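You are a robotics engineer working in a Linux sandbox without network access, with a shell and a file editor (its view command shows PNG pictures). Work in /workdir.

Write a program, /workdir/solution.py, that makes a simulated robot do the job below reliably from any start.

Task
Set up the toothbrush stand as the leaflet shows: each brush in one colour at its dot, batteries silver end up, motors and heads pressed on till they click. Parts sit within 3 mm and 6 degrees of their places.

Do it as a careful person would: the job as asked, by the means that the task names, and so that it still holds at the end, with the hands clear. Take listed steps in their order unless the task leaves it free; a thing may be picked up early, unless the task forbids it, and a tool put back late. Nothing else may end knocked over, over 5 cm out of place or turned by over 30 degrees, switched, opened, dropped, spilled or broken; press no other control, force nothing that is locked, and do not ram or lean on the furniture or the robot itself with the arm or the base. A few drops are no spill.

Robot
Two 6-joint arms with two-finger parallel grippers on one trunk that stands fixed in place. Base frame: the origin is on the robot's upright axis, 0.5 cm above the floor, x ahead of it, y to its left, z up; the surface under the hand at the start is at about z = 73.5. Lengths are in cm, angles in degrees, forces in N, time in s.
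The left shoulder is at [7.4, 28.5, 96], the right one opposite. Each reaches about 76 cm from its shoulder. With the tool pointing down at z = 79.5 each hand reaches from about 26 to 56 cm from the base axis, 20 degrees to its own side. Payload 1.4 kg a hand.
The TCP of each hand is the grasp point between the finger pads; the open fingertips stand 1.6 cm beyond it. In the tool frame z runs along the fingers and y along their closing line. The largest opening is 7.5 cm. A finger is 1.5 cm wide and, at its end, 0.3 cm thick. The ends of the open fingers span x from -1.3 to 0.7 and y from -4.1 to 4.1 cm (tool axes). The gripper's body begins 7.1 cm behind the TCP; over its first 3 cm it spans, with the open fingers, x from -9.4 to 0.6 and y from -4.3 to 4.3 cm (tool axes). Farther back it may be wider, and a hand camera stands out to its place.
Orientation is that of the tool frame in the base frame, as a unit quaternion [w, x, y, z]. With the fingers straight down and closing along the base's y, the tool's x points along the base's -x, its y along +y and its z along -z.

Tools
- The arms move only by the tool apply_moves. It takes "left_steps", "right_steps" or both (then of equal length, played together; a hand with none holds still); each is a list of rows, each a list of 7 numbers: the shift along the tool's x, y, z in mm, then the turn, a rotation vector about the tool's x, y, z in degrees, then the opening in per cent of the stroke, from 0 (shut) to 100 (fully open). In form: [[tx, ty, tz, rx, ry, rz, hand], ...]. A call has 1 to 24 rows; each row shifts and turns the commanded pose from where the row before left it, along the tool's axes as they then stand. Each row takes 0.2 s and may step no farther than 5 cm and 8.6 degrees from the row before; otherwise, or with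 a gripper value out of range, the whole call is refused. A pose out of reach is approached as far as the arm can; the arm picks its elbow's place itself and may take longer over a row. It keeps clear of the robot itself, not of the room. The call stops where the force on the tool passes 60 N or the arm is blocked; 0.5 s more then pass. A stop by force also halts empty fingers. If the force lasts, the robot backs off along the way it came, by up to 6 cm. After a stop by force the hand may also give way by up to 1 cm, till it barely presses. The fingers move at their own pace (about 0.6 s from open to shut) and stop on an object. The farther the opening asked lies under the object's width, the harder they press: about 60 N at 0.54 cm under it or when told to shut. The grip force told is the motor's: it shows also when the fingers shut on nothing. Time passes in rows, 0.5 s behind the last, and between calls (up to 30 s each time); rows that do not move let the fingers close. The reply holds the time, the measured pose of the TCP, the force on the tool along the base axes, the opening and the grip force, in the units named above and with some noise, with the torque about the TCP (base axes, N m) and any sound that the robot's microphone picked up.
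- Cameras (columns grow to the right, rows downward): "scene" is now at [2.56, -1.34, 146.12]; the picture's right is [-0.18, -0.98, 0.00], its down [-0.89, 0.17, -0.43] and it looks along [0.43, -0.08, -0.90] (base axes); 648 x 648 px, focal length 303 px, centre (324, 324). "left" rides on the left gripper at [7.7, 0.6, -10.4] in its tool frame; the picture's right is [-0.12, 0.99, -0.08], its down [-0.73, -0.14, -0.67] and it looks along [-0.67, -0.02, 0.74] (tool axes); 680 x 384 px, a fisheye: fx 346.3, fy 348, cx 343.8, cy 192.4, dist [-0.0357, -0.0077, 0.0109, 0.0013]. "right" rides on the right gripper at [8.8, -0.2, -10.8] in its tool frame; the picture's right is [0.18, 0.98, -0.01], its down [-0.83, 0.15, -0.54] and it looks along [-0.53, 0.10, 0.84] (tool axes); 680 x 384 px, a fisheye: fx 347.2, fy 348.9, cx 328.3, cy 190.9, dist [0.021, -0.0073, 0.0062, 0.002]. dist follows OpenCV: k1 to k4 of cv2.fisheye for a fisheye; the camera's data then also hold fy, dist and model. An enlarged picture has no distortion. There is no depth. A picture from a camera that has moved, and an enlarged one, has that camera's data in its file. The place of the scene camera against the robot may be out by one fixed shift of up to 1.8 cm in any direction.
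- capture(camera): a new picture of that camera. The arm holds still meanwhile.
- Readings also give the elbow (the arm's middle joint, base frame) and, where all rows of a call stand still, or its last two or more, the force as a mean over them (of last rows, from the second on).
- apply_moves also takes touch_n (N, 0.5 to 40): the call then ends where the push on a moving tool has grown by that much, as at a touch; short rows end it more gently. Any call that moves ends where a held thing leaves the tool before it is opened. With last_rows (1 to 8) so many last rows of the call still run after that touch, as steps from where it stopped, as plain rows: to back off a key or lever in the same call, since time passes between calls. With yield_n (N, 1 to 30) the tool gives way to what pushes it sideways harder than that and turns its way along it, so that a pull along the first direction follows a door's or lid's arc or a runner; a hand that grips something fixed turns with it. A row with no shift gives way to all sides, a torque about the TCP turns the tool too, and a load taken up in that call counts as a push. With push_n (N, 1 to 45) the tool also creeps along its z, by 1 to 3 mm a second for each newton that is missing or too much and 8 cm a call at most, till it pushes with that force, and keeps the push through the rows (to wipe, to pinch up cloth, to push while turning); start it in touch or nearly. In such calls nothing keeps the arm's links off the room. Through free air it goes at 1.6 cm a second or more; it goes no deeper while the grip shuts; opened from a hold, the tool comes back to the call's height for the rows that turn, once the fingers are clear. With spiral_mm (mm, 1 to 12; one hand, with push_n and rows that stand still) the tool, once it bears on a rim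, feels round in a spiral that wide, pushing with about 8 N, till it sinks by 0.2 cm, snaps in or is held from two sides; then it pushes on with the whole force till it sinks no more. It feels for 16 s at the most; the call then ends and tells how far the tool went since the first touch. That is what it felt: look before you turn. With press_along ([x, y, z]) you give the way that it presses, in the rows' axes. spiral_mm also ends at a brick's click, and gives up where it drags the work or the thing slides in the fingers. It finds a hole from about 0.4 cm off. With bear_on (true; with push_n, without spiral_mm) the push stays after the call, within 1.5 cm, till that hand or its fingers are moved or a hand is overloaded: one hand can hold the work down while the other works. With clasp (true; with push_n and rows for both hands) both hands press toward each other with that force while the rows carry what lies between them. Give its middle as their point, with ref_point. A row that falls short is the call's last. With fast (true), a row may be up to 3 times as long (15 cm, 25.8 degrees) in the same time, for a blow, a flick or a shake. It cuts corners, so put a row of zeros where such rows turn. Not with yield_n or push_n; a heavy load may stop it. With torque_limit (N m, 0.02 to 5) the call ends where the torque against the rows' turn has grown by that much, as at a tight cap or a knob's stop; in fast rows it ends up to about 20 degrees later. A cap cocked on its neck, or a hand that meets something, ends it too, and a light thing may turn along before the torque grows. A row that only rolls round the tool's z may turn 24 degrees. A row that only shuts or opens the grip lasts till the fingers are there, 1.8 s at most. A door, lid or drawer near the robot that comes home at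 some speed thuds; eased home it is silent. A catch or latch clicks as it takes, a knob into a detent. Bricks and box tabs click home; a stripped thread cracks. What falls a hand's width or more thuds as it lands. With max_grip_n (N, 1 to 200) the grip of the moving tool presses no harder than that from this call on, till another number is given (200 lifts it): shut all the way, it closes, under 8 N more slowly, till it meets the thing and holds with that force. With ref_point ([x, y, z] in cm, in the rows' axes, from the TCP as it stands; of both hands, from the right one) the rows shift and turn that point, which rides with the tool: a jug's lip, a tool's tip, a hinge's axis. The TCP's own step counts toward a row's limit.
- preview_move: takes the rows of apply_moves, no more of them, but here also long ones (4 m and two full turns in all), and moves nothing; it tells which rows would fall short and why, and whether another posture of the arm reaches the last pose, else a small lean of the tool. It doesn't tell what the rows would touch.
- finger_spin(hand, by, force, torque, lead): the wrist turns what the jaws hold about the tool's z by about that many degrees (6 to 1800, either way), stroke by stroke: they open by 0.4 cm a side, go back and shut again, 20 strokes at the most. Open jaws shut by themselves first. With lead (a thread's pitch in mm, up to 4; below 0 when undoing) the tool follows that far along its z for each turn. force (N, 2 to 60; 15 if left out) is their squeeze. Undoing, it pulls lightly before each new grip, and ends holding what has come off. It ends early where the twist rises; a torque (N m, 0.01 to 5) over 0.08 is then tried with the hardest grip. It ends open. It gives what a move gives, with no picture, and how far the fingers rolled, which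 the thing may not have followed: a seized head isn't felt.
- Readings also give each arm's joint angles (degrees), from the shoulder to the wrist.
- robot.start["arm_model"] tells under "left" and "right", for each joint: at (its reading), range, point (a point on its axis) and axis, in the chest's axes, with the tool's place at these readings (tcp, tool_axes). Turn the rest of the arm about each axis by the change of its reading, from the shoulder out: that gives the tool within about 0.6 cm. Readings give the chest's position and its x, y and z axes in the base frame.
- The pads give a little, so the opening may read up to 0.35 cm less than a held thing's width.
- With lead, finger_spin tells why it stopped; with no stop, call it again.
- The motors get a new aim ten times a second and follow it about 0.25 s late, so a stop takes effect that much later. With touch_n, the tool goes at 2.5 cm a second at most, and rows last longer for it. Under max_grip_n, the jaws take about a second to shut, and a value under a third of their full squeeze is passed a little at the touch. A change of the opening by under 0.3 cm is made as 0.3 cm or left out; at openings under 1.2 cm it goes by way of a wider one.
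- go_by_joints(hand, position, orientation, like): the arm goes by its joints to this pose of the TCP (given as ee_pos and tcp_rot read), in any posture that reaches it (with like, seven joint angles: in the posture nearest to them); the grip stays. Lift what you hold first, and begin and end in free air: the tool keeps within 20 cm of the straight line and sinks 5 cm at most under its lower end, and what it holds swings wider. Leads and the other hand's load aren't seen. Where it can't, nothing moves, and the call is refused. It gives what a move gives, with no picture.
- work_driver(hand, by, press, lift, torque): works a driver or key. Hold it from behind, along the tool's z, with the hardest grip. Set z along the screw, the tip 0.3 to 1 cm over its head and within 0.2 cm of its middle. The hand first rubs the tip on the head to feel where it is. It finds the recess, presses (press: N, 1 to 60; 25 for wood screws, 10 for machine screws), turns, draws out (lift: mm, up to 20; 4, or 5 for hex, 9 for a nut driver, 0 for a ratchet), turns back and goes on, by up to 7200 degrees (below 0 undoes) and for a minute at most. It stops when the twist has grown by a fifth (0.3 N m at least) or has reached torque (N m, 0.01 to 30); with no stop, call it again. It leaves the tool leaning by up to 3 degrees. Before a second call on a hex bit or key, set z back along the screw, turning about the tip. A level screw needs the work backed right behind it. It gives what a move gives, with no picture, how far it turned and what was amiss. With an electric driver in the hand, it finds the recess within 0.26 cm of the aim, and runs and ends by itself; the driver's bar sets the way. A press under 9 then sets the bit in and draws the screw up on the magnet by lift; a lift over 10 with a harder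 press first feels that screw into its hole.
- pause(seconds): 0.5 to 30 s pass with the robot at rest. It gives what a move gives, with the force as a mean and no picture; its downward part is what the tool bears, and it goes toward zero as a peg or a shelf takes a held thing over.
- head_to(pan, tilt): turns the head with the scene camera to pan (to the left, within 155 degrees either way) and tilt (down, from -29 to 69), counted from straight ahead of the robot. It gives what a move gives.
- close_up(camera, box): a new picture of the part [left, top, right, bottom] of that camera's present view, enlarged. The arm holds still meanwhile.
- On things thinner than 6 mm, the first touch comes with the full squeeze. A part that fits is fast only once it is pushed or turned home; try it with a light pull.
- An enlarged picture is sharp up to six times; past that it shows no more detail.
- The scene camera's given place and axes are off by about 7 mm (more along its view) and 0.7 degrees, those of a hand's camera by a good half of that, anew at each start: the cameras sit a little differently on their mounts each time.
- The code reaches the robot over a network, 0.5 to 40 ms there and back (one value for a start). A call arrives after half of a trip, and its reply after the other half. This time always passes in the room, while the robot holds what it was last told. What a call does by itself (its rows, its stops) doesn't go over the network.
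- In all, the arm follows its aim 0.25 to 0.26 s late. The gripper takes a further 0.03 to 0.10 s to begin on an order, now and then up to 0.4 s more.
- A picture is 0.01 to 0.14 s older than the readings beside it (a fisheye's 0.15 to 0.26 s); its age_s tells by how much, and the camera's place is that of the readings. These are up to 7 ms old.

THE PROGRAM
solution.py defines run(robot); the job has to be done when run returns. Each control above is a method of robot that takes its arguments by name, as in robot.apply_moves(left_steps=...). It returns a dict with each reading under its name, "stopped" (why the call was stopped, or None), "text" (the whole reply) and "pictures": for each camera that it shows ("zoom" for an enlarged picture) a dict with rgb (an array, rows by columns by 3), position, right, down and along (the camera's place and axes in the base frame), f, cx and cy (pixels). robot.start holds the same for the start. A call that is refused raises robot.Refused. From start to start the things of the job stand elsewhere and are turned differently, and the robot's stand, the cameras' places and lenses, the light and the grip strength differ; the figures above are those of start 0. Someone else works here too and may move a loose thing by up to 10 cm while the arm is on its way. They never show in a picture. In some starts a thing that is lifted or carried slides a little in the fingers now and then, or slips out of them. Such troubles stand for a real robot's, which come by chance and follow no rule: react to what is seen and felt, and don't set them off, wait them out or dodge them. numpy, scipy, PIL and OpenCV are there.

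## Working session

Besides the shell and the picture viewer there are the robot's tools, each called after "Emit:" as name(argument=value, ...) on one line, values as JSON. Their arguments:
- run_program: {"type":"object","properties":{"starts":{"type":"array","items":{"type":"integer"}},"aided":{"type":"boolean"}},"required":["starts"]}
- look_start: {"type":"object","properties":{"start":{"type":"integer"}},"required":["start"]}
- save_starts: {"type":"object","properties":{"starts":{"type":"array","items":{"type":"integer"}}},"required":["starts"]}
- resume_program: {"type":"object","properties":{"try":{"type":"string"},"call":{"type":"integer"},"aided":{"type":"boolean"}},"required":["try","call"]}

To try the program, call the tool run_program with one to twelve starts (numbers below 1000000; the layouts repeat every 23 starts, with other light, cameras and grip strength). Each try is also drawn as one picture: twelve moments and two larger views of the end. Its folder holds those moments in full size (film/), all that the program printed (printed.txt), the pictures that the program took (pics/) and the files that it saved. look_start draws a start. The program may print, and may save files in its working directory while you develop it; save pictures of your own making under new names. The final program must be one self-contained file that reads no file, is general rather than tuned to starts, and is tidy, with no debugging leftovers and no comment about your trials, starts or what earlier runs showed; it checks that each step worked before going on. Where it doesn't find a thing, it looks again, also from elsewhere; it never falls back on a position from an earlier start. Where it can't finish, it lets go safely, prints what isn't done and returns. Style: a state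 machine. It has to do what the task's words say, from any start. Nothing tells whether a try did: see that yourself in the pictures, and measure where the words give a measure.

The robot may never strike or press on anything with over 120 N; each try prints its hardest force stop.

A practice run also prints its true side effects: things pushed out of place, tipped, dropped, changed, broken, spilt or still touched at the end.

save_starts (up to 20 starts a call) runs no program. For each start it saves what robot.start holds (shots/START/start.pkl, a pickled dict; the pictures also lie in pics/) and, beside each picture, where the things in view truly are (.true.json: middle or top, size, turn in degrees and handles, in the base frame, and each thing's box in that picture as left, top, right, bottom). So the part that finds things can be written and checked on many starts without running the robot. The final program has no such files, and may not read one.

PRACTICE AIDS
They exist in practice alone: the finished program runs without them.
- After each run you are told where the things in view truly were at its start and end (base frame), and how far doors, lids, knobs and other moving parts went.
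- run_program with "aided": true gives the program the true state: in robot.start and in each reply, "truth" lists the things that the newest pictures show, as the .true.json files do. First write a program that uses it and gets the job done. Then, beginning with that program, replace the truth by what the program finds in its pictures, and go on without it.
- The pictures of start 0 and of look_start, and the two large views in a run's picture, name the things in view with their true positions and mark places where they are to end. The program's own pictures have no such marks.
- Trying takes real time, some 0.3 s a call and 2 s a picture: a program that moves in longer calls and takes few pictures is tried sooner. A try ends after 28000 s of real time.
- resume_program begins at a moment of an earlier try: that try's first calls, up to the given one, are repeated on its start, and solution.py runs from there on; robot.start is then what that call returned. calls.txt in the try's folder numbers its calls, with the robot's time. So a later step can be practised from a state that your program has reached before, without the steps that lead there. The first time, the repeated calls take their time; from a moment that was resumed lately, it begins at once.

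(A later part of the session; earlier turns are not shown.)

```bash
cd /workdir; cat src/k_job.py
```

```text
# ----------------------------------------------------------------- the job

SWEEP = ((38, 9, 97, -58, 15), (40, 8, 101, -30, 22), (40, 8, 96, 60, 20), (28, 18, 101, 0, 5), (30, 30, 98, -10, 3),
         (40, 28, 98, 40, 22), (40, 28, 96, 75, 20), (40, 28, 96, 105, 20), REST)

# Where a part that met the rim is tried next: so far the way that sight is least sure, and so far across.
FEELING = ((0, 0), (0, 0), (0.1, 0), (-0.1, 0), (0.25, 0), (-0.25, 0), (0.05, 0.1), (-0.05, -0.1))
TWIST = 7               # degrees
OVERSHOOT = 0.28        # the share of a small step that the play in the joints adds to it
MOST_TROUBLES = 30
MOST_LEGS = 20          # with one part
MOST_DARING = 4
MOST_INSPECTIONS = 4
HARDEST_PRESS = 54
LIGHT_GRIP = 6          # till a head is lifted; a firm one would wedge it against the holder
HAND_ROOM = 12          # no wall is closer than this to a part as it is laid out


def outlooks(arm, point, reaches, leans, asides=(0,), tilt=28):
    """True postures from which the hand's camera has the point in the open part of its view."""
    course, lean, reach, aside = (g.ravel() for g in np.meshgrid(np.arange(-180, 180, 15), leans, reaches, asides))
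    R = leaning(course * DEG, lean * DEG)
    ray = (about(1, -tilt * DEG) @ about(0, aside * DEG))[..., 2]
    T = frame(R, point - (R @ (arm.mount[:3, 3] + reach[:, None] * ray)[..., None])[..., 0])
    q, room = arm.kin.inverse(T)
    return q[(room > 6 * DEG) & (np.abs(q[:, 0]) < 100 * DEG)]


class State(Enum):
    SURVEY = auto()
    CALIBRATE = auto()
    FIND = auto()
    CHOOSE = auto()
    SEARCH = auto()
    APPROACH = auto()
    GRASP = auto()
    CARRY = auto()
    SET_DOWN = auto()
    ALIGN = auto()
    INSERT = auto()
    TURN = auto()
    PRESS = auto()
    RELEASE = auto()
    CHECK = auto()
    RECOVER = auto()
    INSPECT = auto()
    FINISH = auto()
    DONE = auto()


class Job:
    """The state machine: each state is a method that returns the next state."""

    def __init__(self, robot):
        self.robot, self.state = robot, State.SURVEY
        self.arms = [Arm(robot, side) for side in ("left", "right")]
        self.arms[0].other, self.arms[1].other = self.arms[::-1]
        self.views, self.world, self.leg = [], None, None
        self.troubles = self.inspections = 0
        self.busy = False       # whether a leg is under way
        self.inspected = False  # whether nothing has been touched since the last inspection
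        self.lookers = []       # the working hand, and the other one while it watches

    def run(self):
        while self.state is not State.DONE:
            trace(self)  #DBG
            try:
                self.state = getattr(self, self.state.name.lower())()
            except (Trouble, self.robot.Refused) as trouble:
                print(f"{self.state.name.lower()}: {trouble}")
                log('TROUBLE', trouble)  #DBG
                self.troubles += 1
                self.state = State.RECOVER if self.troubles < MOST_TROUBLES + 4 else State.FINISH

    # What the states share.

    def travel(self, arm, goals, space=None):
        """Takes an arm to the first of some postures that it finds a free way to. Tells whether there was one."""
        for goal in goals[:6]:
            if np.abs(goal - arm.posture).max() < 1.5 * DEG:
                return True
            path = (space or self.world.space(arm.other)).route(arm, goal)
            if path is not None:
                arm.follow(path, 0.8 if arm.held else 1.0, 3)
                arm.anchor()
                return True
        return False

    def park(self, arm, space=None):
        if not self.travel(arm, [arm.rest], space):
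            self.travel(arm.other, [arm.other.rest], space)
            self.travel(arm, [arm.rest], space)

    def hover(self, arm, T, height):
        """Takes an arm to about that height over a pose, with the elbow bent if it can."""
        goals = [self.above(arm, T, h) for h in (height, height + 3, height - 0.7, height - 1.5)]
        goals.sort(key=lambda q: -min(q[2] - arm.kin.bend, 18 * DEG))
        if not self.travel(arm, goals):
            self.park(arm.other)
            if not self.travel(arm, goals):
                self.leg.part.failures.append(T)
                raise Trouble("there is no free way for the arm")

    def above(self, arm, T, height):
        """The posture as nearly that far above a pose as the arm can rise."""
        q, room = arm.kin.inverse(raised(T, np.linspace(height, 0, 12)))
        return q[np.argmax(room > min(2.5 * DEG, room.max() - 1e-6))]

    def lower_load(self, arm):
        """Takes a held part straight down, as far as there is room."""
        if arm.held:
            q = arm.kin.inverse(raised(arm.pose, -np.arange(0, 40, 0.3)))[0]
            room = self.world.space(arm.other).clearance(arm, q, arm.opening, apply(arm.hold, arm.held.skin()))
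            arm.follow(q[:1 + np.argmax(room < 0)], 0.3)

    def let_go(self, arm):
        if arm.held:
            arm.held.state, arm.held = "loose", None
            arm.grip(arm.opening + 1.5)

    def bodies(self, but=None):
        return [self.world.stand, *self.world.standing(but), *self.world.leaflet]

    def sight(self, arm, point, size, reach, but=None):
        """Lets a hand look at a point and take its bearings from the stand, and from the parts on it but one.
        Returns the view if that showed it."""
        world, view, socket = self.world, arm.look(point, size), but.socket if but else self.leg.socket
        if socket is None:
            view.error = view.error if arm is self.leg.arm else 0.3
            return view
        mounted = [p for p in world.standing(but) if p.state != "loose"]
        others = [p for p in world.parts if p.state != "missing"]
        given = view.pose
        share = track_stand(view, world.stand, mounted, [p for p in others if p not in mounted], reach)
        pushed = arm.model(view.joints, view.slack) @ inv(view.tool) @ world.stand.pose
        moved = norm(difference(pushed, world.stand.pose) * [1, 1, 0, 0, 0, 15]) > 2.5
        if moved and share > 0.68:
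            world.move_stand(pushed)
            arm.local = arm.other.local = np.eye(4)
            raise Trouble("the stand has been moved")
        if moved or not share:
            view.pose, view.error = given, 0.3
        bases = [p for p in world.column(socket) if p is not but and p.kind is not BATTERY]
        if bases and reach < 1:
            track_base(view, bases[-1], [world.stand, *others])
        show([view], [world.stand, *mounted], others)  #DBG
        arm.relocate(view.tool)
        return view if view.error < 0.3 or reach < 1 else None

    def post_watch(self, arm, probes, screens, postures=()):
        """Sends a hand to where it sees some points from another side than the other hand, which goes through postures."""
        space, point = self.world.space(arm.other), probes.mean(0)
        for posture in postures:
            space.arm(arm.other, posture)
        T = arm.other.kin.forward(postures[0]) if postures else arm.other.pose
        q = outlooks(arm, point, (24, 32, 42, 54, 68), range(-10, 71, 16), (-25, 0, 25))
        q = q[space.clearance(arm, q, arm.gap) > 2.5]
        lines = (arm.kin.forward(q) @ arm.mount)[:, :3, 3] - point
        away, screens = np.linalg.norm(lines, axis=1), [arm.other.body(T), *screens]
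        seen = np.mean([cast(screens, probe, unit(point + lines - probe))[0] > away for probe in probes], axis=0)
        across = np.abs(np.cross(unit(lines), unit((point - (T @ arm.other.mount)[:3, 3]) * [1, 1, 0]))[:, 2])
        merit = seen ** 2 * (across + 0.2) / (1 + away / 80) - 0.03 * np.abs(q - arm.posture).sum(1)
        merit += 0.3 * bool(self.leg.pecks) * np.minimum(np.abs(q - arm.posture).sum(1), 1)
        if self.travel(arm, q[np.argsort(-merit)], space) and self.sight(arm, point - 3 * UP, 30, 1.5):
            self.lookers.append(arm)
        if len(q): i = merit.argmax(); log('watch', len(self.lookers), seen[i], across[i], away[i])  #DBG

    def widest_gap(self, arm, T, width):
        """The opening that leaves the fingers the most room, on their way down to a pose, from all things."""
        space = self.world.space(arm.other, but=self.leg.part)
        q = np.array([self.above(arm, T, h) for h in (0, 1.5, 3, HOVER)])
        gaps = np.minimum(width + np.arange(0.8, 3.3, 0.4), FULL_OPENING)
        rooms = []
        for gap in gaps:
            solids, floor = space.clearances(arm, q, gap)
            rooms.append(min((gap - width) / 2, solids.min() + 0.05 * gap, 3 * floor.min() + 0.4) + 0.01 * gap)
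        return gaps[np.argmax(rooms)]

    def home_pose(self):
        return frame(self.leg.goal[:3, :3], self.world.home(self.leg.part, self.leg.socket)[:3, 3])

    def mouth(self):
        return self.home_pose()[:3, 3] + self.leg.part.scale * self.leg.part.kind.entry * UP

    def can_press(self, T):
        return self.leg.part.kind.tight and wrist_lever(self.leg.arm, T, self.leg.goal[:3, 3]) < LONGEST_LEVER

    def watch_held(self):
        """Sees how the part sits in the fingers, together with its place if that is on the stand."""
        leg = self.leg
        arm, part, length = leg.arm, leg.part, leg.part.kind.length
        views = [self.sight(looker, part.point(0.25 * length * UP), max(length + 4, 11), 0.3) for looker in self.lookers]
        if arm.opening < 0.3 or not track_held(views, leg.pinch, self.bodies(part)):
            raise Trouble(f"the {part} isn't in the fingers as it should be")
        spread = np.linalg.inv(sum(trust(view, part.pose[:3, 3]) for view in views))
        leg.unsure = np.r_[np.linalg.eigh(spread[:2, :2])[1][:, 1], 0]

    def try_anew(self, state):
        """Counts a try at getting the part in. A round part gets a twist, to the side where there is more room."""
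        leg, arm = self.leg, self.leg.arm
        leg.pecks += 1
        if leg.pecks == len(FEELING):
            raise Trouble(f"the {leg.part} doesn't go in")
        if not leg.part.kind.period:
            goals = leg.goal @ frame(about(2, np.radians([TWIST, -TWIST])))
            q, room = arm.kin.inverse(goals @ inv(arm.hold))
            room = np.minimum(room / (8 * DEG), self.world.space().clearance(arm, q, arm.opening + 1))
            leg.goal = goals[room.argmax()] if room.max() > 0.2 else leg.goal
            log('twist', room)  #DBG
        return state

    def judge(self, part, spin):
        """Sets and returns the state of a part at its place by what the hands see; it may be turned by spin."""
        world, kind, home = self.world, part.kind, self.world.home(part, part.socket)
        views = [self.sight(arm, apply(home, 0.4 * kind.length * UP), kind.length + 9, 0.6, part) for arm in self.lookers]
        share = track_placed(views, part, home, self.bodies(part))
        off = world.off_home(part)
        askew = norm(off[3:5]) > 7 * DEG or off[2] > kind.tight + 0.6
        if (part.clicked or part.state == "home") and (share < 0.6 or askew and part.clicked):
            part.state, part.pose = "home", home
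        elif share < 0.5:
            raise part.lost()
        elif askew:
            part.state, part.socket = "loose", None
        elif abs(off[5]) > spin or kind.tight and not part.clicked and (part.presses < 2 or off[2] > 0.15):
            part.state = "placed"
        else:
            part.state, part.pose = "home", home
        return part.state

    def plan(self, part):
        """The next leg for a part, or None."""
        if part.state == "missing" or part.legs >= MOST_LEGS or self.troubles >= MOST_TROUBLES:
            return None
        planner = Planner(self.world, part, self.arms, self.leg)
        return planner.amend() if part.state == "placed" else planner.homeward()

    def clear_way(self, part):
        """A leg that takes away a neighbour which keeps the hands from a part, or None."""
        loose = [p for p in self.world.standing(part) if p.state == "loose"] if part.state == "loose" else []
        for neighbour in sorted(loose, key=lambda p: norm(p.middle - part.middle))[:3]:
            neighbour.state = "missing"
            helps = self.plan(part)
            neighbour.state = "loose"
            leg = helps and Planner(self.world, neighbour, self.arms, self.leg).aside(part.middle)
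            if leg:
                return leg
        return None

    def count_parts(self, views):
        world = self.world
        wanted = [p for p in world.parts if p.state == "missing"]
        census(views, wanted, world.standing(), world.stand, world.leaflet, [arm.kin.base for arm in self.arms])
        world.holder += [p.middle for p in wanted if p.kind is HEAD and p.state == "loose" and p.upright]
        if not self.leg:    # the parts are still as they were laid out
            marks = np.array([*(p.middle for p in world.standing()), *world.stand.point(corners(30, 9.5, 0))])
            world.marks = marks[:, :2]
            world.walls.widen(marks, HAND_ROOM)

    def swept_walls(self, turns):
        """The walls as far as the survey has shown them to be away."""
        walls = Walls(turns)
        for arm, spot in itertools.product(self.arms, SWEEP):
            centres, radii = arm.balls(arm.side_posture(*spot)[None], FULL_OPENING)
            walls.widen(centres[0], radii + FAR)
        return walls

    # The states.

    def survey(self):
        """Each hand in turn photographs its half of the table from a safe height."""
        self.views = []
        for arm in self.arms:
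            arm.follow([arm.rest])
            arm.anchor()
        for arm in self.arms:
            for spot in SWEEP:
                arm.follow([arm.side_posture(*spot)], still=3)
                self.views.append(arm.look())
            fix_mount(arm, self.views[-len(SWEEP):])
        return State.CALIBRATE

    def calibrate(self):
        """Finds the stand, and learns from views of it how far each arm is from where it reads."""
        stand = max((find_stand(v) for v in self.views), key=lambda found: found[0])[1]
        if stand is None:
            raise Trouble("the stand isn't to be seen")
        calibration = Calibration(self.arms, stand)
        for reach in (45, 20):
            calibration.sightings.clear()
            for view in self.views:
                view.remodel()
                calibration.add(view, reach)
            calibration.solve()
        walls = self.swept_walls(np.arange(-45, 46, 15) * DEG)
        for arm in self.arms:
            space = Space(TABLE + 15, walls, arm.other)
            q = outlooks(arm, stand.point(3 * UP), (26, 32, 38, 46, 56), range(-20, 56, 12), (-25, 0, 25))
            q = q[space.clearance(arm, q, FULL_OPENING) > 2.5]
            for _ in range(3):
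                used = [s[1] for s in calibration.sightings if s[0] is arm] + [arm.joints]
                novelty = np.linalg.norm((q[:, None] - used) * [2, 1.5, 1, 1, 1, 0.6], axis=2).min(1)
                with contextlib.suppress(Trouble):
< truncated lines 306-361 >
...and_lost + [p.middle[:2] for p in missing if p.pose is not None]
        grid = [np.array(spot) + chance.uniform(-5, 5, 2) for spot in itertools.product((20, 42, 64), range(-50, 51, 25))]
        grid.sort(key=lambda spot: min(norm(spot - p) for p in last or [world.stand.pose[:2, 3]]))
        for part in missing:
            part.sought += 1
        spots = 2 * last + grid
        while spots and len(views) < 30:
            point = np.r_[spots.pop(0), world.table]
            arm = self.arms[int(point[1] < 0)]
            arm = arm.other if arm.held else arm
            self.park(arm.other)
            space = world.space(arm.other)
            q = outlooks(arm, point, (30, 36, 44, 54), range(-20, 45, 12), (-20, 0, 20), 32)
            solids, floor = space.clearances(arm, q, FULL_OPENING)
            lines = (arm.kin.forward(q) @ arm.mount)[:, :3, 3] - point
            novelty = np.linalg.norm(lines[:, None] + point - [point, *(v.eye for v in views)], axis=2).min(1)
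            merit = (np.minimum(novelty, 18) + 15 * unit(lines)[:, 2] - 0.3 * np.linalg.norm(lines, axis=1)
                     + chance.uniform(0, 2 * max([p.sought for p in missing] + [1]), len(q)))
            order = [i for i in np.argsort(-merit) if solids[i] > 2.5 and floor[i] > TALLEST + 1]
            if self.travel(arm, q[order], space):
                arm.grip(FULL_OPENING)
                arm.local = np.eye(4)
                views.append(arm.look(point))
                if world.stand_lost:
                    world.refind_stand(views[-1])
                if len(views) > 1:
                    self.count_parts(views)
                    hints = [p.middle for p in missing if p.state == "missing" and p.pose is not None]
                    spots[:0] = [hint[:2] for hint in hints if not looked_over(views, hint)][:1]
            if not world.stand_lost and all(p.state != "missing" for p in missing):
                break
        world.stand_lost = False
        return State.CHOOSE

    def approach(self):
        """Takes the hand over the part, and sees that it is still there."""
        leg = self.leg
        arm, part, before = leg.arm, leg.part, leg.part.pose
        self.park(arm.other)
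        self.lookers = [arm]
        if part.state == "loose":
            arm.local = np.eye(4)
        arm.gap = self.widest_gap(arm, leg.start, leg.span)
        self.hover(arm, leg.start, HOVER + 2)
        if part.state == "placed":
            self.sight(arm, part.pose[:3, 3], 24, 1.0)
            if part.clicked and self.judge(part, 3.5 * DEG) != "placed":
                return State.CHOOSE
        elif not track_loose(arm.look(part.middle, part.kind.length + 6), part, self.bodies(part)):
            raise part.lost()
        moved = difference(part.pose, before)
        return State.CHOOSE if norm(moved[:3]) > 1.2 or norm(moved[3:]) > 12 * DEG else State.GRASP

    def grasp(self):
        """Lowers the open fingers around the part, centres them by sight and shuts them."""
        leg = self.leg
        arm, part = leg.arm, leg.part
        grip, self.inspected = apply(leg.grasp, leg.pinch), False
        arm.gap = self.widest_gap(arm, leg.start, leg.span)
        clear = apply(part.pose, part.skin())[:, 2].max() + 0.6 - apply(leg.start, FINGERTIPS)[2]
        if arm.gap < leg.span + 2.6 and clear > HOVER:      # the tips have a tall part to pass, with little to spare
            over = self.above(arm, leg.start, clear)
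            arm.follow([over], 0.35, 3)
            arm.poise(leg.pinch, np.r_[apply(arm.kin.forward(over), leg.pinch)[:2], apply(arm.pose, leg.pinch)[2]], 0.15)
        arm.follow([self.above(arm, leg.start, h) for h in (HOVER, 3.5, 2, 0.7)], 0.35, 3)
        for attempt in range(4):
            arm.poise(leg.pinch, apply(part.pose, grip), 0.12)
            arm.dip(leg.pinch, apply(part.pose, grip), 0.25)
            if part.state == "placed":
                self.sight(arm, part.middle, part.kind.length + 4, 0.4)
            elif not track_loose(arm.look(part.middle, part.kind.length + 4), part, self.bodies(part), 0.9):
                raise part.lost()
            miss = apply(inv(arm.pose) @ part.pose, grip) - leg.pinch
            log('grasp miss', miss, 'gap', arm.gap)  #DBG
            if np.abs(miss).max() < 0.28 + 0.05 * attempt:
                break
        else:
            raise Trouble(f"the fingers don't get around the {part}")
        arm.poise(leg.pinch, apply(part.pose, grip), 0.1)
        arm.grip(leg.span + 0.6)
        arm.grip(0, LIGHT_GRIP if part.kind is HEAD else part.kind.squeeze)
        log('closed', arm.opening, leg.width, arm.reply[arm.side + '_grip_force'])  #DBG
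        if not max(leg.width - 0.7, 0.15) < arm.opening < leg.width + 0.35:
            raise Trouble(f"the fingers didn't get the {part}")
        planned, seen = inv(leg.grasp), inv(arm.pose) @ part.pose
        R = turn_onto(planned[:3, 2], seen[:3, 2] * [1, 0, 1]) @ planned[:3, :3]
        arm.held, arm.hold = part, frame(R, apply(seen, grip) * [1, 0, 1] - R @ grip)
        arm.heard -= CLICKS
        if part.state == "loose":
            part.state = "held"
            arm.follow([self.above(arm, arm.pose, h) for h in (1.5, 3)], 0.5, 0)
        if part.kind is HEAD:
            arm.grip(0, part.kind.squeeze)
            log('squeezed', arm.opening, arm.reply[arm.side + '_grip_force'])  #DBG
        return State.CARRY if part.state == "held" else State.TURN

    def carry(self):
        """Takes the part over its place, and sees how it sits in the fingers."""
        leg = self.leg
        arm, part, before = leg.arm, leg.part, leg.arm.hold
        self.lookers = [arm]
        if not leg.pecks:
            self.park(arm.other)
        self.hover(arm, leg.goal @ inv(arm.hold), 3.0 if leg.socket is None else part.kind.entry - part.kind.drop + 3.0)
        if leg.socket is None:
            arm.local = arm.other.local = np.eye(4)
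        elif not self.sight(arm, leg.goal[:3, 3], 30, 1.2):
            self.world.stand_lost = True
            raise Trouble("the stand isn't where it was")
        postures = [self.above(arm, leg.goal @ inv(arm.hold), height) for height in (0, HOVER + 3)]
        if leg.socket is not None and self.can_press(leg.goal @ inv(arm.hold)):
            postures += [postures[0] + force * arm.give(postures[0], leg.goal[:3, 3]) for force in (30, 60)]
        point = leg.goal[:3, 3] + 3 * UP if leg.socket is None else self.mouth()
        self.post_watch(arm.other, point + corners(1.2, 1.2, 1.6) + 0.1 * UP,
                        [b for b in self.bodies() if b not in self.world.column(leg.socket)], postures)
        self.watch_held()
        slip = difference(arm.hold, before)
        fold = arm.joints_for(frame(leg.goal[:3, :3], point) @ inv(arm.hold))[2] - arm.kin.bend
        if norm(slip[3:]) > 8 * DEG or norm(slip[:3]) > 0.15 and fold < 16 * DEG and leg.socket is not None:
            return State.CHOOSE
        return State.SET_DOWN if leg.socket is None else State.ALIGN

    def set_down(self):
        arm = self.leg.arm
        arm.line(shifted(self.leg.goal, 1.5 * UP) @ inv(arm.hold), 0.5, 0)
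        arm.line(shifted(self.leg.goal, -0.8 * UP) @ inv(arm.hold), 0.15)
        log('set down', difference(arm.held.pose, self.leg.goal) / np.repeat([1, DEG], 3))  #DBG
        return State.RELEASE

    def align(self):
        """Poises the part's foot just over the mouth of its place, by sight."""
        leg = self.leg
        arm, mouth = leg.arm, self.mouth()
        q = arm.kin.inverse(frame(leg.goal[:3, :3], mouth) @ inv(arm.hold))[0]
        q[1] += 0.8 / arm.kin.jacobian(q, mouth)[2, 1]
        arm.line(arm.kin.forward(q), 0.25, 3)
        away = leg.unsure * np.sign(leg.unsure @ [1, 0.1, 0])
        feel = np.dot(FEELING[leg.pecks], [away, np.cross(UP, away)])
        miss = np.zeros(2)
        for attempt in range(5):
            if leg.part.pose[2, 3] < mouth[2] + 0.3:
                arm.dip(arm.hold[:3, 3], mouth + 0.7 * UP, 0.3)
            arm.poise(arm.hold[:3, 3], mouth + feel + np.r_[OVERSHOOT * miss, 0], 0.04)
            self.watch_held()
            miss = arm.landing(arm.hold[:3, 3], mouth + feel)[1]
            log('poised', miss, leg.part.pose[2, 3] - mouth[2], 'tilt', leg.part.axis[:2] / DEG)  #DBG
            if norm(miss) < 0.055 + 0.015 * attempt:
                break
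        return State.INSERT if norm(miss) < 0.3 else self.try_anew(State.CARRY)

    def insert(self):
        """Lowers the part into its place, or lifts it again if it meets the rim."""
        leg = self.leg
        arm, part, kind = leg.arm, leg.part, leg.part.kind
        for _ in range(3):
            free = arm.dip(arm.hold[:3, 3], self.mouth() - min(0.7, kind.entry - kind.tight + 0.15) * UP, 0.25)
            self.watch_held()
            off = part.pose[:3, 3] - self.mouth()
            log('seen at', off, free)  #DBG
            if off[2] < -0.22 or not free:
                break
        if off[2] > -0.22 or norm(off[:2]) > 0.5:
            arm.dip(arm.hold[:3, 3], self.mouth() + 0.7 * UP, 0.3)
            return self.try_anew(State.CARRY if leg.pecks % 3 == 1 or norm(off[:2]) > 0.5 else State.ALIGN)
        end = shifted(self.home_pose(), (part.scale * kind.drop or kind.tight - 0.45) * UP)
        if part.pose[2, 3] > end[2, 3] + (0.2 if free else 0.7):
            arm.line(end @ inv(arm.hold), 0.15)
        log('sunk', part.pose[:3, 3] - self.home_pose()[:3, 3], 'tilt', part.axis[:2] / DEG, arm.force)  #DBG
        return State.PRESS if self.can_press(arm.pose) else State.RELEASE

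    def turn(self):
        """Turns a part that is at its place until it faces as the leaflet shows."""
        arm, part = self.leg.arm, self.leg.part
        for _ in range(3 if part.kind.period else 0):
            self.watch_held()
            spin = self.world.off_home(part)[5]
            log('spin', spin / DEG)  #DBG
            if abs(spin) < 2 * DEG:
                break
            arm.line(nudged(part.pose, np.r_[0, 0, 0, -spin * UP]) @ inv(arm.hold), 0.3, 3)
        return State.PRESS if part.kind.tight and not part.clicked else State.RELEASE

    def press(self):
        """Presses the part straight down, harder and harder, till it clicks."""
        arm, part = self.leg.arm, self.leg.part
        part.state, part.socket, per_newton = "placed", self.leg.socket, arm.give(arm.posture, part.pose[:3, 3])
        rest, start = arm.joints + arm.lead(per_newton) * [0, 1, 1, 0, 0, 0], part.pose
        for force in range(4, HARDEST_PRESS + 12, 4):
            arm.play([rest + f * per_newton for f in (force - 2, force)], 1)
            gone = part.pose[:3, 3] - start[:3, 3]
            log('press', force, difference(part.pose, start) / np.repeat([1, DEG], 3), arm.force, arm.opening)  #DBG
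            if arm.heard_click or arm.force[2] > HARDEST_PRESS - 2 or norm(gone) > part.kind.tight + 1.5 + 0.03 * force:
                break
        part.presses += 1
        return State.RELEASE

    def release(self):
        """Eases the arm, opens the fingers and lifts them clear."""
        leg = self.leg
        arm, part, strain = leg.arm, leg.part, leg.arm.strain
        part.clicked, arm.held = part.clicked or arm.heard_click, None
        part.state, part.socket = "loose" if leg.socket is None else "placed", leg.socket
        for share in (0.25, 0) if np.abs(strain).max() > 4 * DEG else (0,):
            arm.play([arm.joints + s * arm.strain for s in np.linspace(1, share, 5)[1:]], 1)
        if leg.socket is None:
            arm.grip(leg.width + 0.4)   # a part that wobbles comes to rest between the fingers
        arm.grip(self.widest_gap(arm, arm.pose, leg.width))
        arm.follow([self.above(arm, arm.pose, h) for h in np.linspace(1, HOVER + 1, 5)], 0.4, 3)
        return State.CHECK

    def check(self):
        """Sees where the part has come to rest."""
        leg = self.leg
        arm, part = leg.arm, leg.part
        if leg.socket is None:
            part.pose = shifted(leg.goal, (part.pose - leg.goal)[:3, 3] * [1, 1, 0])
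            if not track_loose(arm.look(part.middle, part.kind.length + 6), part, self.bodies(part)):
                raise part.lost()
            return State.CHOOSE
        self.judge(part, 3.5 * DEG)
        if part.state == "loose" or part.state == "placed" and (part.presses or not part.kind.tight):
            raise Trouble(f"the {part} isn't home yet")
        self.world.walls.daring = 0
        return State.CHOOSE

    def recover(self):
        """Frees the hands after a trouble, and notes what was being tried."""
        for arm in self.arms:
            if self.world and "blocked" in (arm.reply.get("stopped") or ""):
                centres, radii = arm.balls(arm.posture[None], arm.opening)
                self.world.walls.narrow(centres[0], radii)
            if arm.adrift:
                arm.anchor()
        if self.world is None:
            return State.SURVEY if self.troubles < 5 else State.FINISH
        if self.busy:
            leg = self.leg
            arm, part = leg.arm, leg.part
            part.failures.append(arm.pose)
            arm.play([], 5)
            dropped = arm.held and arm.opening < 0.15 + 0.3 * leg.width
            over_place = leg.socket is not None and norm((part.pose - leg.goal)[:2, 3]) < 2
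            if arm.held and (part.state == "placed" or dropped and over_place):
                return State.RELEASE
            if dropped:
                part.lost()
            if part.state != "held" and (arm.held or not arm.gap):
                arm.held = None
                arm.grip(arm.opening + 1.5)
            arm.follow([self.above(arm, arm.pose, h) for h in (1.5, 3, HOVER)], 0.4)
            arm.anchor()
        return State.CHOOSE

    def inspect(self):
        """Looks once more at the parts on top, since work on one may have upset its neighbour."""
        parts = [p for p in self.world.parts if p.kind in (HEAD, TUBE, BEAKER)]
        self.inspections, self.lookers = self.inspections + 1, []
        self.park(self.leg.arm)
        for arm in (self.leg.arm.other, self.leg.arm):
            self.post_watch(arm, np.array([p.point((p.kind.length + 0.3) * UP) for p in parts]), self.bodies())
        for part in parts if self.lookers else ():
            self.judge(part, 4.5 * DEG)
        self.inspected = True
        return State.CHOOSE

    def finish(self):
        """Lets go of anything that is still held, takes the hands away and reports."""
        for step, arm in itertools.product((self.lower_load, self.let_go, self.park), self.arms if self.world else ()):
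            with contextlib.suppress(Trouble, self.robot.Refused):
                step(arm)
        left = [str(p) for p in self.world.parts if p.state != "home"] if self.world else ["everything"]
        print("Not done: " + ", ".join(left) if left else "The stand is set up.")
        return State.DONE


def run(robot):
    return debug_run(robot)  #DBG
    Job(robot).run()
```

```bash
cd /workdir; sed -n 304,364p src/k_job.py; cat src/d_arm.py
```

```text
                novelty = np.linalg.norm((q[:, None] - used) * [2, 1.5, 1, 1, 1, 0.6], axis=2).min(1)
                with contextlib.suppress(Trouble):
                    if self.travel(arm, q[np.argsort(-novelty)], space):
                        calibration.add(arm.look(stand.point(3 * UP), 36), 30)
            self.park(arm, space)
        calibration.solve()
        self.world = World(stand, walls)
        return State.FIND

    def find(self):
        """Finds the leaflet and the parts in the pictures of the survey."""
        world = self.world
        for view in self.views:
            view.remodel()
        world.leaflet = find_leaflet(self.views, world.stand)
        for sheet in world.leaflet:     # it stands about square to the room
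            world.walls = self.swept_walls(bearing(sheet.pose[:3, 0]) + np.radians([-14, 0, 14]))
            world.walls.widen(sheet.point(corners(0, 1, LEAFLET_SLANT)), FAR)
        self.count_parts(self.views)
        checkpoint(self, True)  #DBG
        self.views = []
        return State.CHOOSE

    def choose(self):
        """Plans the next leg, in the leaflet's order."""
        self.busy, parts = False, self.world.parts
        held = next((p for p in parts if p.state == "held"), None)
        for arm in self.arms:
            if "pop" in arm.heard and not held:
                arm.heard.remove("pop")
                self.world.doubt_clicks()
        todo = next(filter(None, ([p for p in parts if p.kind in step and p.state != "home"] for step in STEPS)), [])
        todo.sort(key=lambda p: (len(p.failures) // 2, not (self.leg and p is self.leg.part)))
        if self.world.stand_lost:
            return State.SEARCH
        if held:
            leg = self.leg.pecks < len(FEELING) and self.plan(held) or Planner(self.world, held, self.arms, self.leg).aside()
        elif not todo:
            return State.FINISH if self.inspected or self.inspections == MOST_INSPECTIONS else State.INSPECT
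        elif any(p.state == "missing" and not p.sought for p in parts):
            return State.SEARCH
        else:
            leg = next(filter(None, itertools.chain(map(self.plan, todo), map(self.clear_way, todo))), None)
        if not leg and any(p.state == "missing" and p.sought < 3 for p in todo):
            return State.SEARCH
        if not leg:
            self.world.walls.daring += 1
            return State.CHOOSE if self.world.walls.daring <= MOST_DARING else State.FINISH
        self.leg, self.busy = leg, True
        leg.part.legs += 1
        log('leg', leg.part, leg.arm.side, 'cost', leg.cost, 'g', math.atan2(-leg.grasp[2, 0], -leg.grasp[2, 2]) / DEG, leg.pinch[2], 'skew', leg.skew, leg.socket, leg.goal[:3, 3])  #DBG
        return State.CARRY if held else State.APPROACH

    def search(self):
        """Looks for the missing things: where they were last seen, and then all over the table."""
        world, views, chance = self.world, [], np.random.default_rng(self.troubles)
        missing = [p for p in world.parts if p.state == "missing"]
        last = [world.stand.pose[:2, 3]] * 2 * world.stand_lost + [p.middle[:2] for p in missing if p.pose is not None]
        grid = [np.array(spot) + chance.uniform(-5, 5, 2) for spot in itertools.product((20, 42, 64), range(-50, 51, 25))]
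        grid.sort(key=lambda spot: min(norm(spot - p) for p in last or [world.stand.pose[:2, 3]]))
        for part in missing:


# -------------------------------------------------------------------- arms

FULL_OPENING = 7.5
CLICKS = {"click", "snap"}
REST = (26, 32, 97, -80, 15)    # x, y, z, course and lean of the left hand; the right one mirrors it
STIFFNESS = np.array([80, 80, 80, 12, 10, 10]) * 100.0    # N cm per radian
FRICTION = np.array([0.55, 1.0, 0.7, 0.6, 0.75, 0.65]) * DEG
# The errors of an arm, six to a row: joint offsets, sag, play, the tool's seat, the arm's footing.
ERROR_MEAN = np.ravel([[0, 0.28, -0.18, 0.5, 0, 0], [0.03, 0.08, 0.27, 0.56, 0.09, 0.07],
                       [-0.18, -0.06, -0.02, -0.06, -0.09, -0.06], [0.1, 0, 0, 0, 0, 0], [0, 0, 0, 0, -1, 0]])
ERROR_SIZE = np.ravel([[0.4, 0.3, 0.45, 2.2, 2.0, 2.5], [0.03, 0.1, 0.15, 0.3, 0.07, 0.06],
                       [0.03] * 6, [0.06, 0.06, 0.08, 0.2, 0.2, 0.2], [0.45, 0.35, 0.2, 0.35, 0.35, 0.05]])


class Trouble(Exception):
    """A step didn't go as it should."""


class Arm:
    """One arm with its gripper and camera. Poses are true ones unless they are called read or aimed."""

    def __init__(self, robot, side):
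        self.robot, self.side, self.reply = robot, side, robot.start
        self.outward = 1 if side == "left" else -1
        self.kin = Kinematics(robot.start["arm_model"][side], np.array(robot.start["chest position"]))
        self.ends = self.kin.low.copy(), self.kin.high.copy()
        self.reading = self.aim = self.kin.read(robot.start, side)
        self.lens = robot.start["pictures"][side]
        self.mount = inv(self.reading) @ camera_pose(self.lens)
        self.mount_fix = np.eye(4)
        self.set_errors(ERROR_MEAN)
        self.lag = np.array([-FRICTION, FRICTION])
        self.breakaway = np.full((2, 6), 1.2 * DEG)
        self.slack = np.zeros(6)
        self.gap = FULL_OPENING
        self.held = self.hold = self.other = None
        self.heard, self.adrift = set(), True
        self.rest = self.side_posture(*REST)

    def side_posture(self, x, y, z, course, lean):
        return self.kin.inverse(frame(leaning(self.outward * course * DEG, lean * DEG), [x, self.outward * y, z]))[0]

    # The motors' readings against the truth.

    def error_terms(self, q, slack):
        """What each joint error adds to each joint, for read joints (..., 6) and the way that they last turned."""
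        shoulder, elbow, pitch, wrist = self.kin.chain(q)
        hand = (self.kin.forward(q) @ [-4.4, 0, -9, 1])[..., :3]
        plane = about(2, q[..., 0]) @ about(1, q[..., 1:4].sum(-1))
        masses = [((shoulder + elbow) / 2, 1.3), ((elbow + pitch) / 2, 1.0), ((pitch + 3 * wrist) / 4, 0.85), (hand, 0.7)]
        terms = np.zeros(q.shape + (18,))
        terms[..., :6] = np.eye(6)
        for i, at in enumerate((shoulder, elbow, pitch, wrist)):
            moment = sum(0.098 * m * np.cross(UP, p - at) for p, m in masses[i:])
            terms[..., i + 1, 6 + i] = (moment * plane[..., 0 if i == 3 else 1]).sum(-1)
        terms[..., 3, 10], terms[..., 4, 11] = np.tanh(terms[..., 3, 8] / 0.08), np.tanh(terms[..., 4, 9] / 0.08)
        terms[..., 12:] = np.eye(6) * slack
        return terms * DEG

    def model(self, q, slack):
        return self.footing @ self.kin.forward(q + self.error_terms(q, slack) @ self.errors[:18]) @ self.seat

    def joints_for(self, T):
        """The joints that are read when the tool truly is at T."""
        true = q = self.kin.inverse(inv(self.footing) @ T @ inv(self.seat @ self.local))[0]
        for _ in range(3):
            q = true - self.error_terms(q, self.slack) @ self.errors[:18]
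        return q

    def set_errors(self, errors):
        self.errors, self.local = errors, np.eye(4)
        self.seat = frame(rot(errors[21:24] * DEG), errors[18:21])
        self.footing = frame(rot(errors[27:] * DEG), self.kin.base + errors[24:27]) @ frame(p=-self.kin.base)
        offset = self.error_terms(self.joints, 0.0) @ errors[:18]
        self.kin.low, self.kin.high = self.ends[0] + np.maximum(offset, 0), self.ends[1] + np.minimum(offset, 0)

    def relocate(self, pose):
        """Takes a pose that was seen as the tool's true one, and reckons on from there."""
        self.local = inv(self.model(self.joints, self.slack)) @ pose
        if self.held:
            self.held.pose = pose @ self.hold

    @property
    def joints(self):
        return self.kin.inverse(self.reading)[0]

    @property
    def strain(self):
        return self.kin.inverse(self.aim)[0] - self.joints

    @property
    def pose(self):
        return self.model(self.joints, self.slack) @ self.local

    @property
    def posture(self):
        return self.kin.inverse(self.pose)[0]

    @property
    def opening(self):
        return self.reply[self.side + "_opening"]

    @property
    def heard_click(self):
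        return bool(self.heard & CLICKS)

    @property
    def force(self):
        return np.array(self.reply.get(self.side + "_mean force", self.reply[self.side + "_wrist_force"]))

    # Moves.

    def note(self, reply):
        """Takes in a move's reply. Where the robot cut the move short, its aim is no longer the one that was sent."""
        self.reply, self.reading = reply, self.kin.read(reply, self.side)
        self.heard.update(re.findall(r"\w+", " ".join(re.findall(r"^heard:(.*)", reply["text"], re.M))))
        if self.held:
            self.held.pose = self.pose @ self.hold
        if reply["stopped"]:
            for arm in (self, self.other):
                arm.reading = arm.aim = arm.kin.read(reply, arm.side)
                arm.adrift = True
            raise Trouble(reply["stopped"])
        pressed = -self.kin.jacobian(self.joints)[:3].T @ self.force / STIFFNESS * (self.force[2] > 8)
        pressed = np.clip(self.strain, np.minimum(pressed, 0), np.maximum(pressed, 0))
        astray = (np.abs(self.strain - pressed) > np.radians([5, 6, 7, 7, 7, 7]) + 0.006 * max(self.force[2], 0)).any()
        if "out of reach" in reply["text"] or astray:
            log('astray', self.strain / DEG, pressed / DEG, self.force)  #DBG
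            self.aim, self.adrift = self.kin.forward(self.joints + pressed), True
            raise Trouble("the arm fell short")

    def play(self, aims, still=2, **options):
        """Aims the motors at each set of joints in turn, a row apiece, and then rests for some rows."""
        rows, aim, hand = [], self.aim, 100 * self.gap / FULL_OPENING
        for q in aims:
            goal = self.kin.forward(np.clip(q, self.ends[0] + [0, 0, 2 * DEG, 0, 0, 0], self.ends[1]))
            d = difference(goal, aim)
            for left in range(max(1, math.ceil(max(norm(d[:3]) / 4.9, norm(d[3:]) / (8.5 * DEG)))), 0, -1):
                step = inv(aim) @ between(aim, goal, 1 / left)
                rows.append([*(step[:3, 3] * 10), *(rotvec(step[:3, :3]) / DEG), hand])
                aim = aim @ step
            aim = goal
        rows += [[0, 0, 0, 0, 0, 0, hand]] * still
        for i in range(0, len(rows), 24):
            for row in np.array(rows[i:i + 24]):
                self.aim = self.aim @ frame(rot(row[3:6] * DEG), row[:3] / 10)
            steps = {self.side + "_steps": np.array(rows[i:i + 24], float).tolist()}
            self.note(self.robot.apply_moves(**steps, **options))

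    def give(self, q, point):
        """How far the aim has to run ahead of each joint, for each newton that a point of the tool presses down with."""
        return -self.kin.jacobian(q, point)[2] / STIFFNESS

    def lead(self, way):
        """How far the aim has to run ahead of joints that turn this way, to overcome their friction."""
        return np.where(way > 0, self.lag[1], self.lag[0])

    def learn_lag(self, travel):
        """Takes the lag of the joints that have just come far enough to show it."""
        for j in np.flatnonzero(np.abs(travel) > 1.2 * DEG):
            lag = self.lag[int(travel[j] > 0)]
            bounds = sorted(np.sign(travel[j]) * FRICTION[j] * np.array([-0.3, 2.2]))
            lag[j] += 0.4 * (np.clip(self.strain[j], *bounds) - lag[j])

    def follow(self, postures, pace=1.0, still=2, **options):
        """Goes through true postures, easing in and out, with the aim running ahead of the friction."""
        bends = np.vstack([self.joints, self.joints_for(self.kin.forward(np.array(postures)))])
        path = np.vstack([np.linspace(a, b, 8) for a, b in zip(bends, bends[1:])])
        T = self.kin.forward(path)
        shift = np.linalg.norm(np.diff(T[:, :3, 3], axis=0), axis=1)
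        turn = np.linalg.norm(np.diff(T[:, :3, :3], axis=0), axis=(1, 2)) / math.sqrt(2)
        effort = np.r_[0, np.cumsum(np.maximum(shift / 3.5, turn / (7 * DEG)) / pace + 1e-9)]
        count = math.ceil(effort[-1] + 2.4)
        speed = np.minimum(np.minimum(np.arange(1, count + 1) / 2.5, np.arange(count, 0, -1) / 4.5), 1)
        ticks = np.r_[0, np.cumsum(speed)] / speed.sum() * effort[-1]
        q = np.stack([np.interp(ticks, effort, path[:, j]) for j in range(6)], 1)
        q[1:] = self.kin.bent(q[1:], (7 + 9 * pace ** 2) * DEG)
        aims, ahead, run = [], self.strain, np.zeros(6)
        for before, after in zip(q, q[1:]):
            step = after - before
            run = np.where(step * run < 0, step, run + step)
            ahead = np.where(np.abs(run) > 0.08 * DEG, self.lead(run), ahead)
            aims.append(after + ahead)
        self.slack = np.where(np.abs(run) > 0.3 * DEG, np.sign(run), self.slack)
        self.play(aims, still, **options)
        if still > 2:
            self.learn_lag(run)

    def line(self, T, pace=1.0, still=2, **options):
        start = self.pose
        count = math.ceil(norm(T[:3, 3] - start[:3, 3]) / 1.5 + 1e-6)
        poses = np.array([between(start, T, (i + 1) / count) for i in range(count)])
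        self.follow(self.kin.inverse(poses)[0], pace, still, **options)

    def pulse(self, steps):
        """Turns joints by small steps. A joint that is eased along sticks and jumps; a short pulse moves it finely."""
        start, ways = self.joints, ((steps > 0).astype(int), range(6))
        rest = start + self.lag.mean(0)
        kick = np.sign(steps) * (self.breakaway[ways] + np.minimum(np.abs(steps), 0.6 * DEG))
        self.play([rest + steps + kick, rest + steps], 0)
        got = self.joints - start
        short = np.clip(np.sign(steps) * (steps - got), -0.3 * DEG, 0.3 * DEG)
        self.breakaway[ways] = np.clip(self.breakaway[ways] + 0.8 * short, 0.3 * DEG, 2.8 * DEG)
        self.slack = np.where(np.abs(got) > 0.15 * DEG, np.sign(got), self.slack)
        if not steps[2] and 0.25 * DEG < abs(got[2]):       # the elbow has crept, so its aim is off centre
            self.lag[:, 2] -= np.sign(got[2]) * 0.25 * DEG

    def landing(self, point, target):
        """For a point of the tool that a turn of the shoulder takes to the target's height: that turn,
        by how much the point then misses the target, and how each joint moves its landing place."""
        at = apply(self.pose, point)
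        J = self.kin.jacobian(self.posture, at)[:3]
        turn = (target[2] - at[2]) / J[2, 1]
        return turn, (at + turn * J[:, 1] - target)[:2], J[:2] - np.outer(J[:2, 1], J[2] / J[2, 1])

    def poise(self, point, target, within):
        """Trims the arm until the shoulder alone would take a point of the tool onto the target."""
        for attempt in range(8):
            _, miss, effect = self.landing(point, target)
            if norm(miss) < within and (attempt or np.abs(self.strain - self.lag.mean(0)).max() < 0.5 * DEG):
                break
            used, steps = [3 if norm(effect[:, 3]) > 8 else 2, 4], np.zeros(6)
            steps[used] = np.clip(np.linalg.lstsq(effect[:, used], -miss, rcond=0.05)[0], -1.2 * DEG, 1.2 * DEG)
            self.pulse(steps * (np.abs(steps) * np.linalg.norm(effect, axis=0) > 0.5 * within))
        log('poise', attempt, used if attempt else '', self.landing(point, target)[1], apply(self.pose, point)[2] - target[2], 'fold', (self.joints[2] - self.kin.bend) / DEG)  #DBG

    def dip(self, point, target, within=0.2):
        """Takes a point of the tool to the target's height by the shoulder alone, which makes for a true arc.
        Tells whether it got there."""
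        def short():
            return abs(apply(self.pose, point)[2] - target[2])

        for _ in range(4):
            if short() < within:
                break
            turn, shoulder = np.clip(self.landing(point, target)[0], -6 * DEG, 6 * DEG), np.eye(6)[1]
            lead = max(self.lead(turn)[1], self.strain[1], key=lambda ahead: ahead * turn)
            start, before = self.joints, short()
            rest = start + np.where(shoulder, lead, self.lag.mean(0))
            self.slack = np.where(shoulder, np.sign(turn), self.slack)
            self.play([rest + s * turn * shoulder for s in np.linspace(0, 1, 2 + int(abs(turn) / (0.5 * DEG)))], 1)
            log('dipped', apply(self.pose, point) - target, self.strain[1] / DEG, (self.joints - start)[1:4] / DEG)  #DBG
            if abs(self.joints[1] - start[1]) > 0.25 * DEG and abs(short() - before) < 0.05:
                break   # the point bears on something, and the wrist gives way
        return short() < within

    def grip(self, gap, squeeze=None):
        """Opens or shuts the fingers to a gap in cm."""
        self.gap = float(np.clip(gap, 0, FULL_OPENING))
        q = self.joints  #DBG
        self.play([], 2, **({} if squeeze is None else {"max_grip_n": squeeze}))
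        if np.abs(self.joints - q).max() > 0.1 * DEG: log('creep', gap, (self.joints - q) / DEG, self.strain / DEG)  #DBG

    def anchor(self):
        """Gives the robot the aim outright, so that the rows from here on start from a known pose."""
        if self.kin.angles(self.reply, self.side)[2] < self.kin.bend:   # the elbow has gone over to the wrong side
            self.aim = self.kin.forward(self.kin.bent(self.joints, 26 * DEG))
        x, y, z, w = Rotation.from_matrix(self.aim[:3, :3]).as_quat().tolist()
        try:
            self.note(self.robot.go_by_joints(hand=self.side, position=self.aim[:3, 3].tolist(), orientation=[w, x, y, z],
                                              like=self.kin.as_read(self.kin.inverse(self.aim)[0])))
            self.adrift = False
        except self.robot.Refused:
            log('anchor refused')  #DBG
            self.adrift = True

    # Pictures.

    def look(self, point=None, size=None):
        """The camera's whole view, or an enlarged one that spans size (cm) around the point that matters."""
        if size is None:
            picture = self.robot.capture(camera=self.side)["pictures"][self.side]
            self.reading = camera_pose(picture) @ inv(self.mount)
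        else:
            whole = View(self.lens, self.pose @ self.mount_fix @ self.mount)
            half = int(np.clip(size / 2 / whole.pixel_size(point), 56, whole.size.min() / 2))
            u, v = np.clip(whole.project(point), half, whole.size - half).astype(int).tolist()
            box = [u - half, v - half, u + half, v + half]
            picture = self.robot.close_up(camera=self.side, box=box)["pictures"]["zoom"]
        snap(self, picture)  #DBG
        return HandView(picture, self, point)

    def body(self, pose=None):
        """The arm as a camera sees it."""
        pose = self.pose if pose is None else pose
        q = self.kin.inverse(pose)[0]
        shoulder, elbow, pitch, wrist = self.kin.chain(q)
        ends = [(self.kin.base - 5 * UP, shoulder, 6), (shoulder, elbow, 5), (elbow, pitch, 5),
                (pitch, apply(pose, [-4.4, 0, -12]), 4), (wrist, self.yaw_motor(q), 4.2)]
        links = [rod(apply(inv(pose), a), apply(inv(pose), b), r) for a, b, r in ends]
        return Body(finger_shapes(self.opening) + palm_shapes(self.opening) + links, pose)

    def yaw_motor(self, q):
        return self.kin.chain(q)[3] - 6.0 * (about(2, q[..., 0]) @ about(1, q[..., 1:4].sum(-1)))[..., 0]

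    def balls(self, q, opening, load=None):
        """Centres (n, m, 3) and radii (m) of balls that fill the arm in true postures q, with a load's points."""
        hand = np.vstack([hand_balls(opening), np.r_[self.mount[:3, 3] + [0.5, 0, -0.9], 2.1]])
        if load is not None:
            hand = np.vstack([hand, np.c_[load, np.zeros(len(load))]])
        shoulder, elbow, pitch, _ = self.kin.chain(q)
        links = [self.yaw_motor(q), (shoulder + 2 * elbow) / 3] + [elbow + s * (pitch - elbow) for s in np.linspace(0, 1, 5)]
        centres = np.concatenate([apply_each(self.kin.forward(q), hand[:, :3]), np.stack(links, 1)], 1)
        return centres, np.r_[hand[:, 3], np.full(len(links), 4.3)]


class HandView(View):
    """A picture from a hand, with the state of the arm that took it."""

    def __init__(self, picture, arm, focus=None):
        self.arm, self.joints, self.slack, self.own, self.focus = arm, arm.joints, arm.slack, arm.body(), focus
        self.mount = inv(arm.reading) @ camera_pose(picture)
        super().__init__(picture, arm.pose @ self.in_tool)
        self.robot = [*TRUNK, arm.other.body()]
        self.error = 0.04      # how well (cm) it is placed against the spot on the stand that it looks at
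        self.n = DBG['n']  #DBG

    @property
    def in_tool(self):
        return self.arm.mount_fix @ self.mount

    @property
    def tool(self):
        return self.pose @ inv(self.in_tool)

    @property
    def screens(self):
        self.own.pose = self.tool
        return [self.own, *self.robot]

    def remodel(self):
        self.pose = self.arm.model(self.joints, self.slack) @ self.in_tool
```

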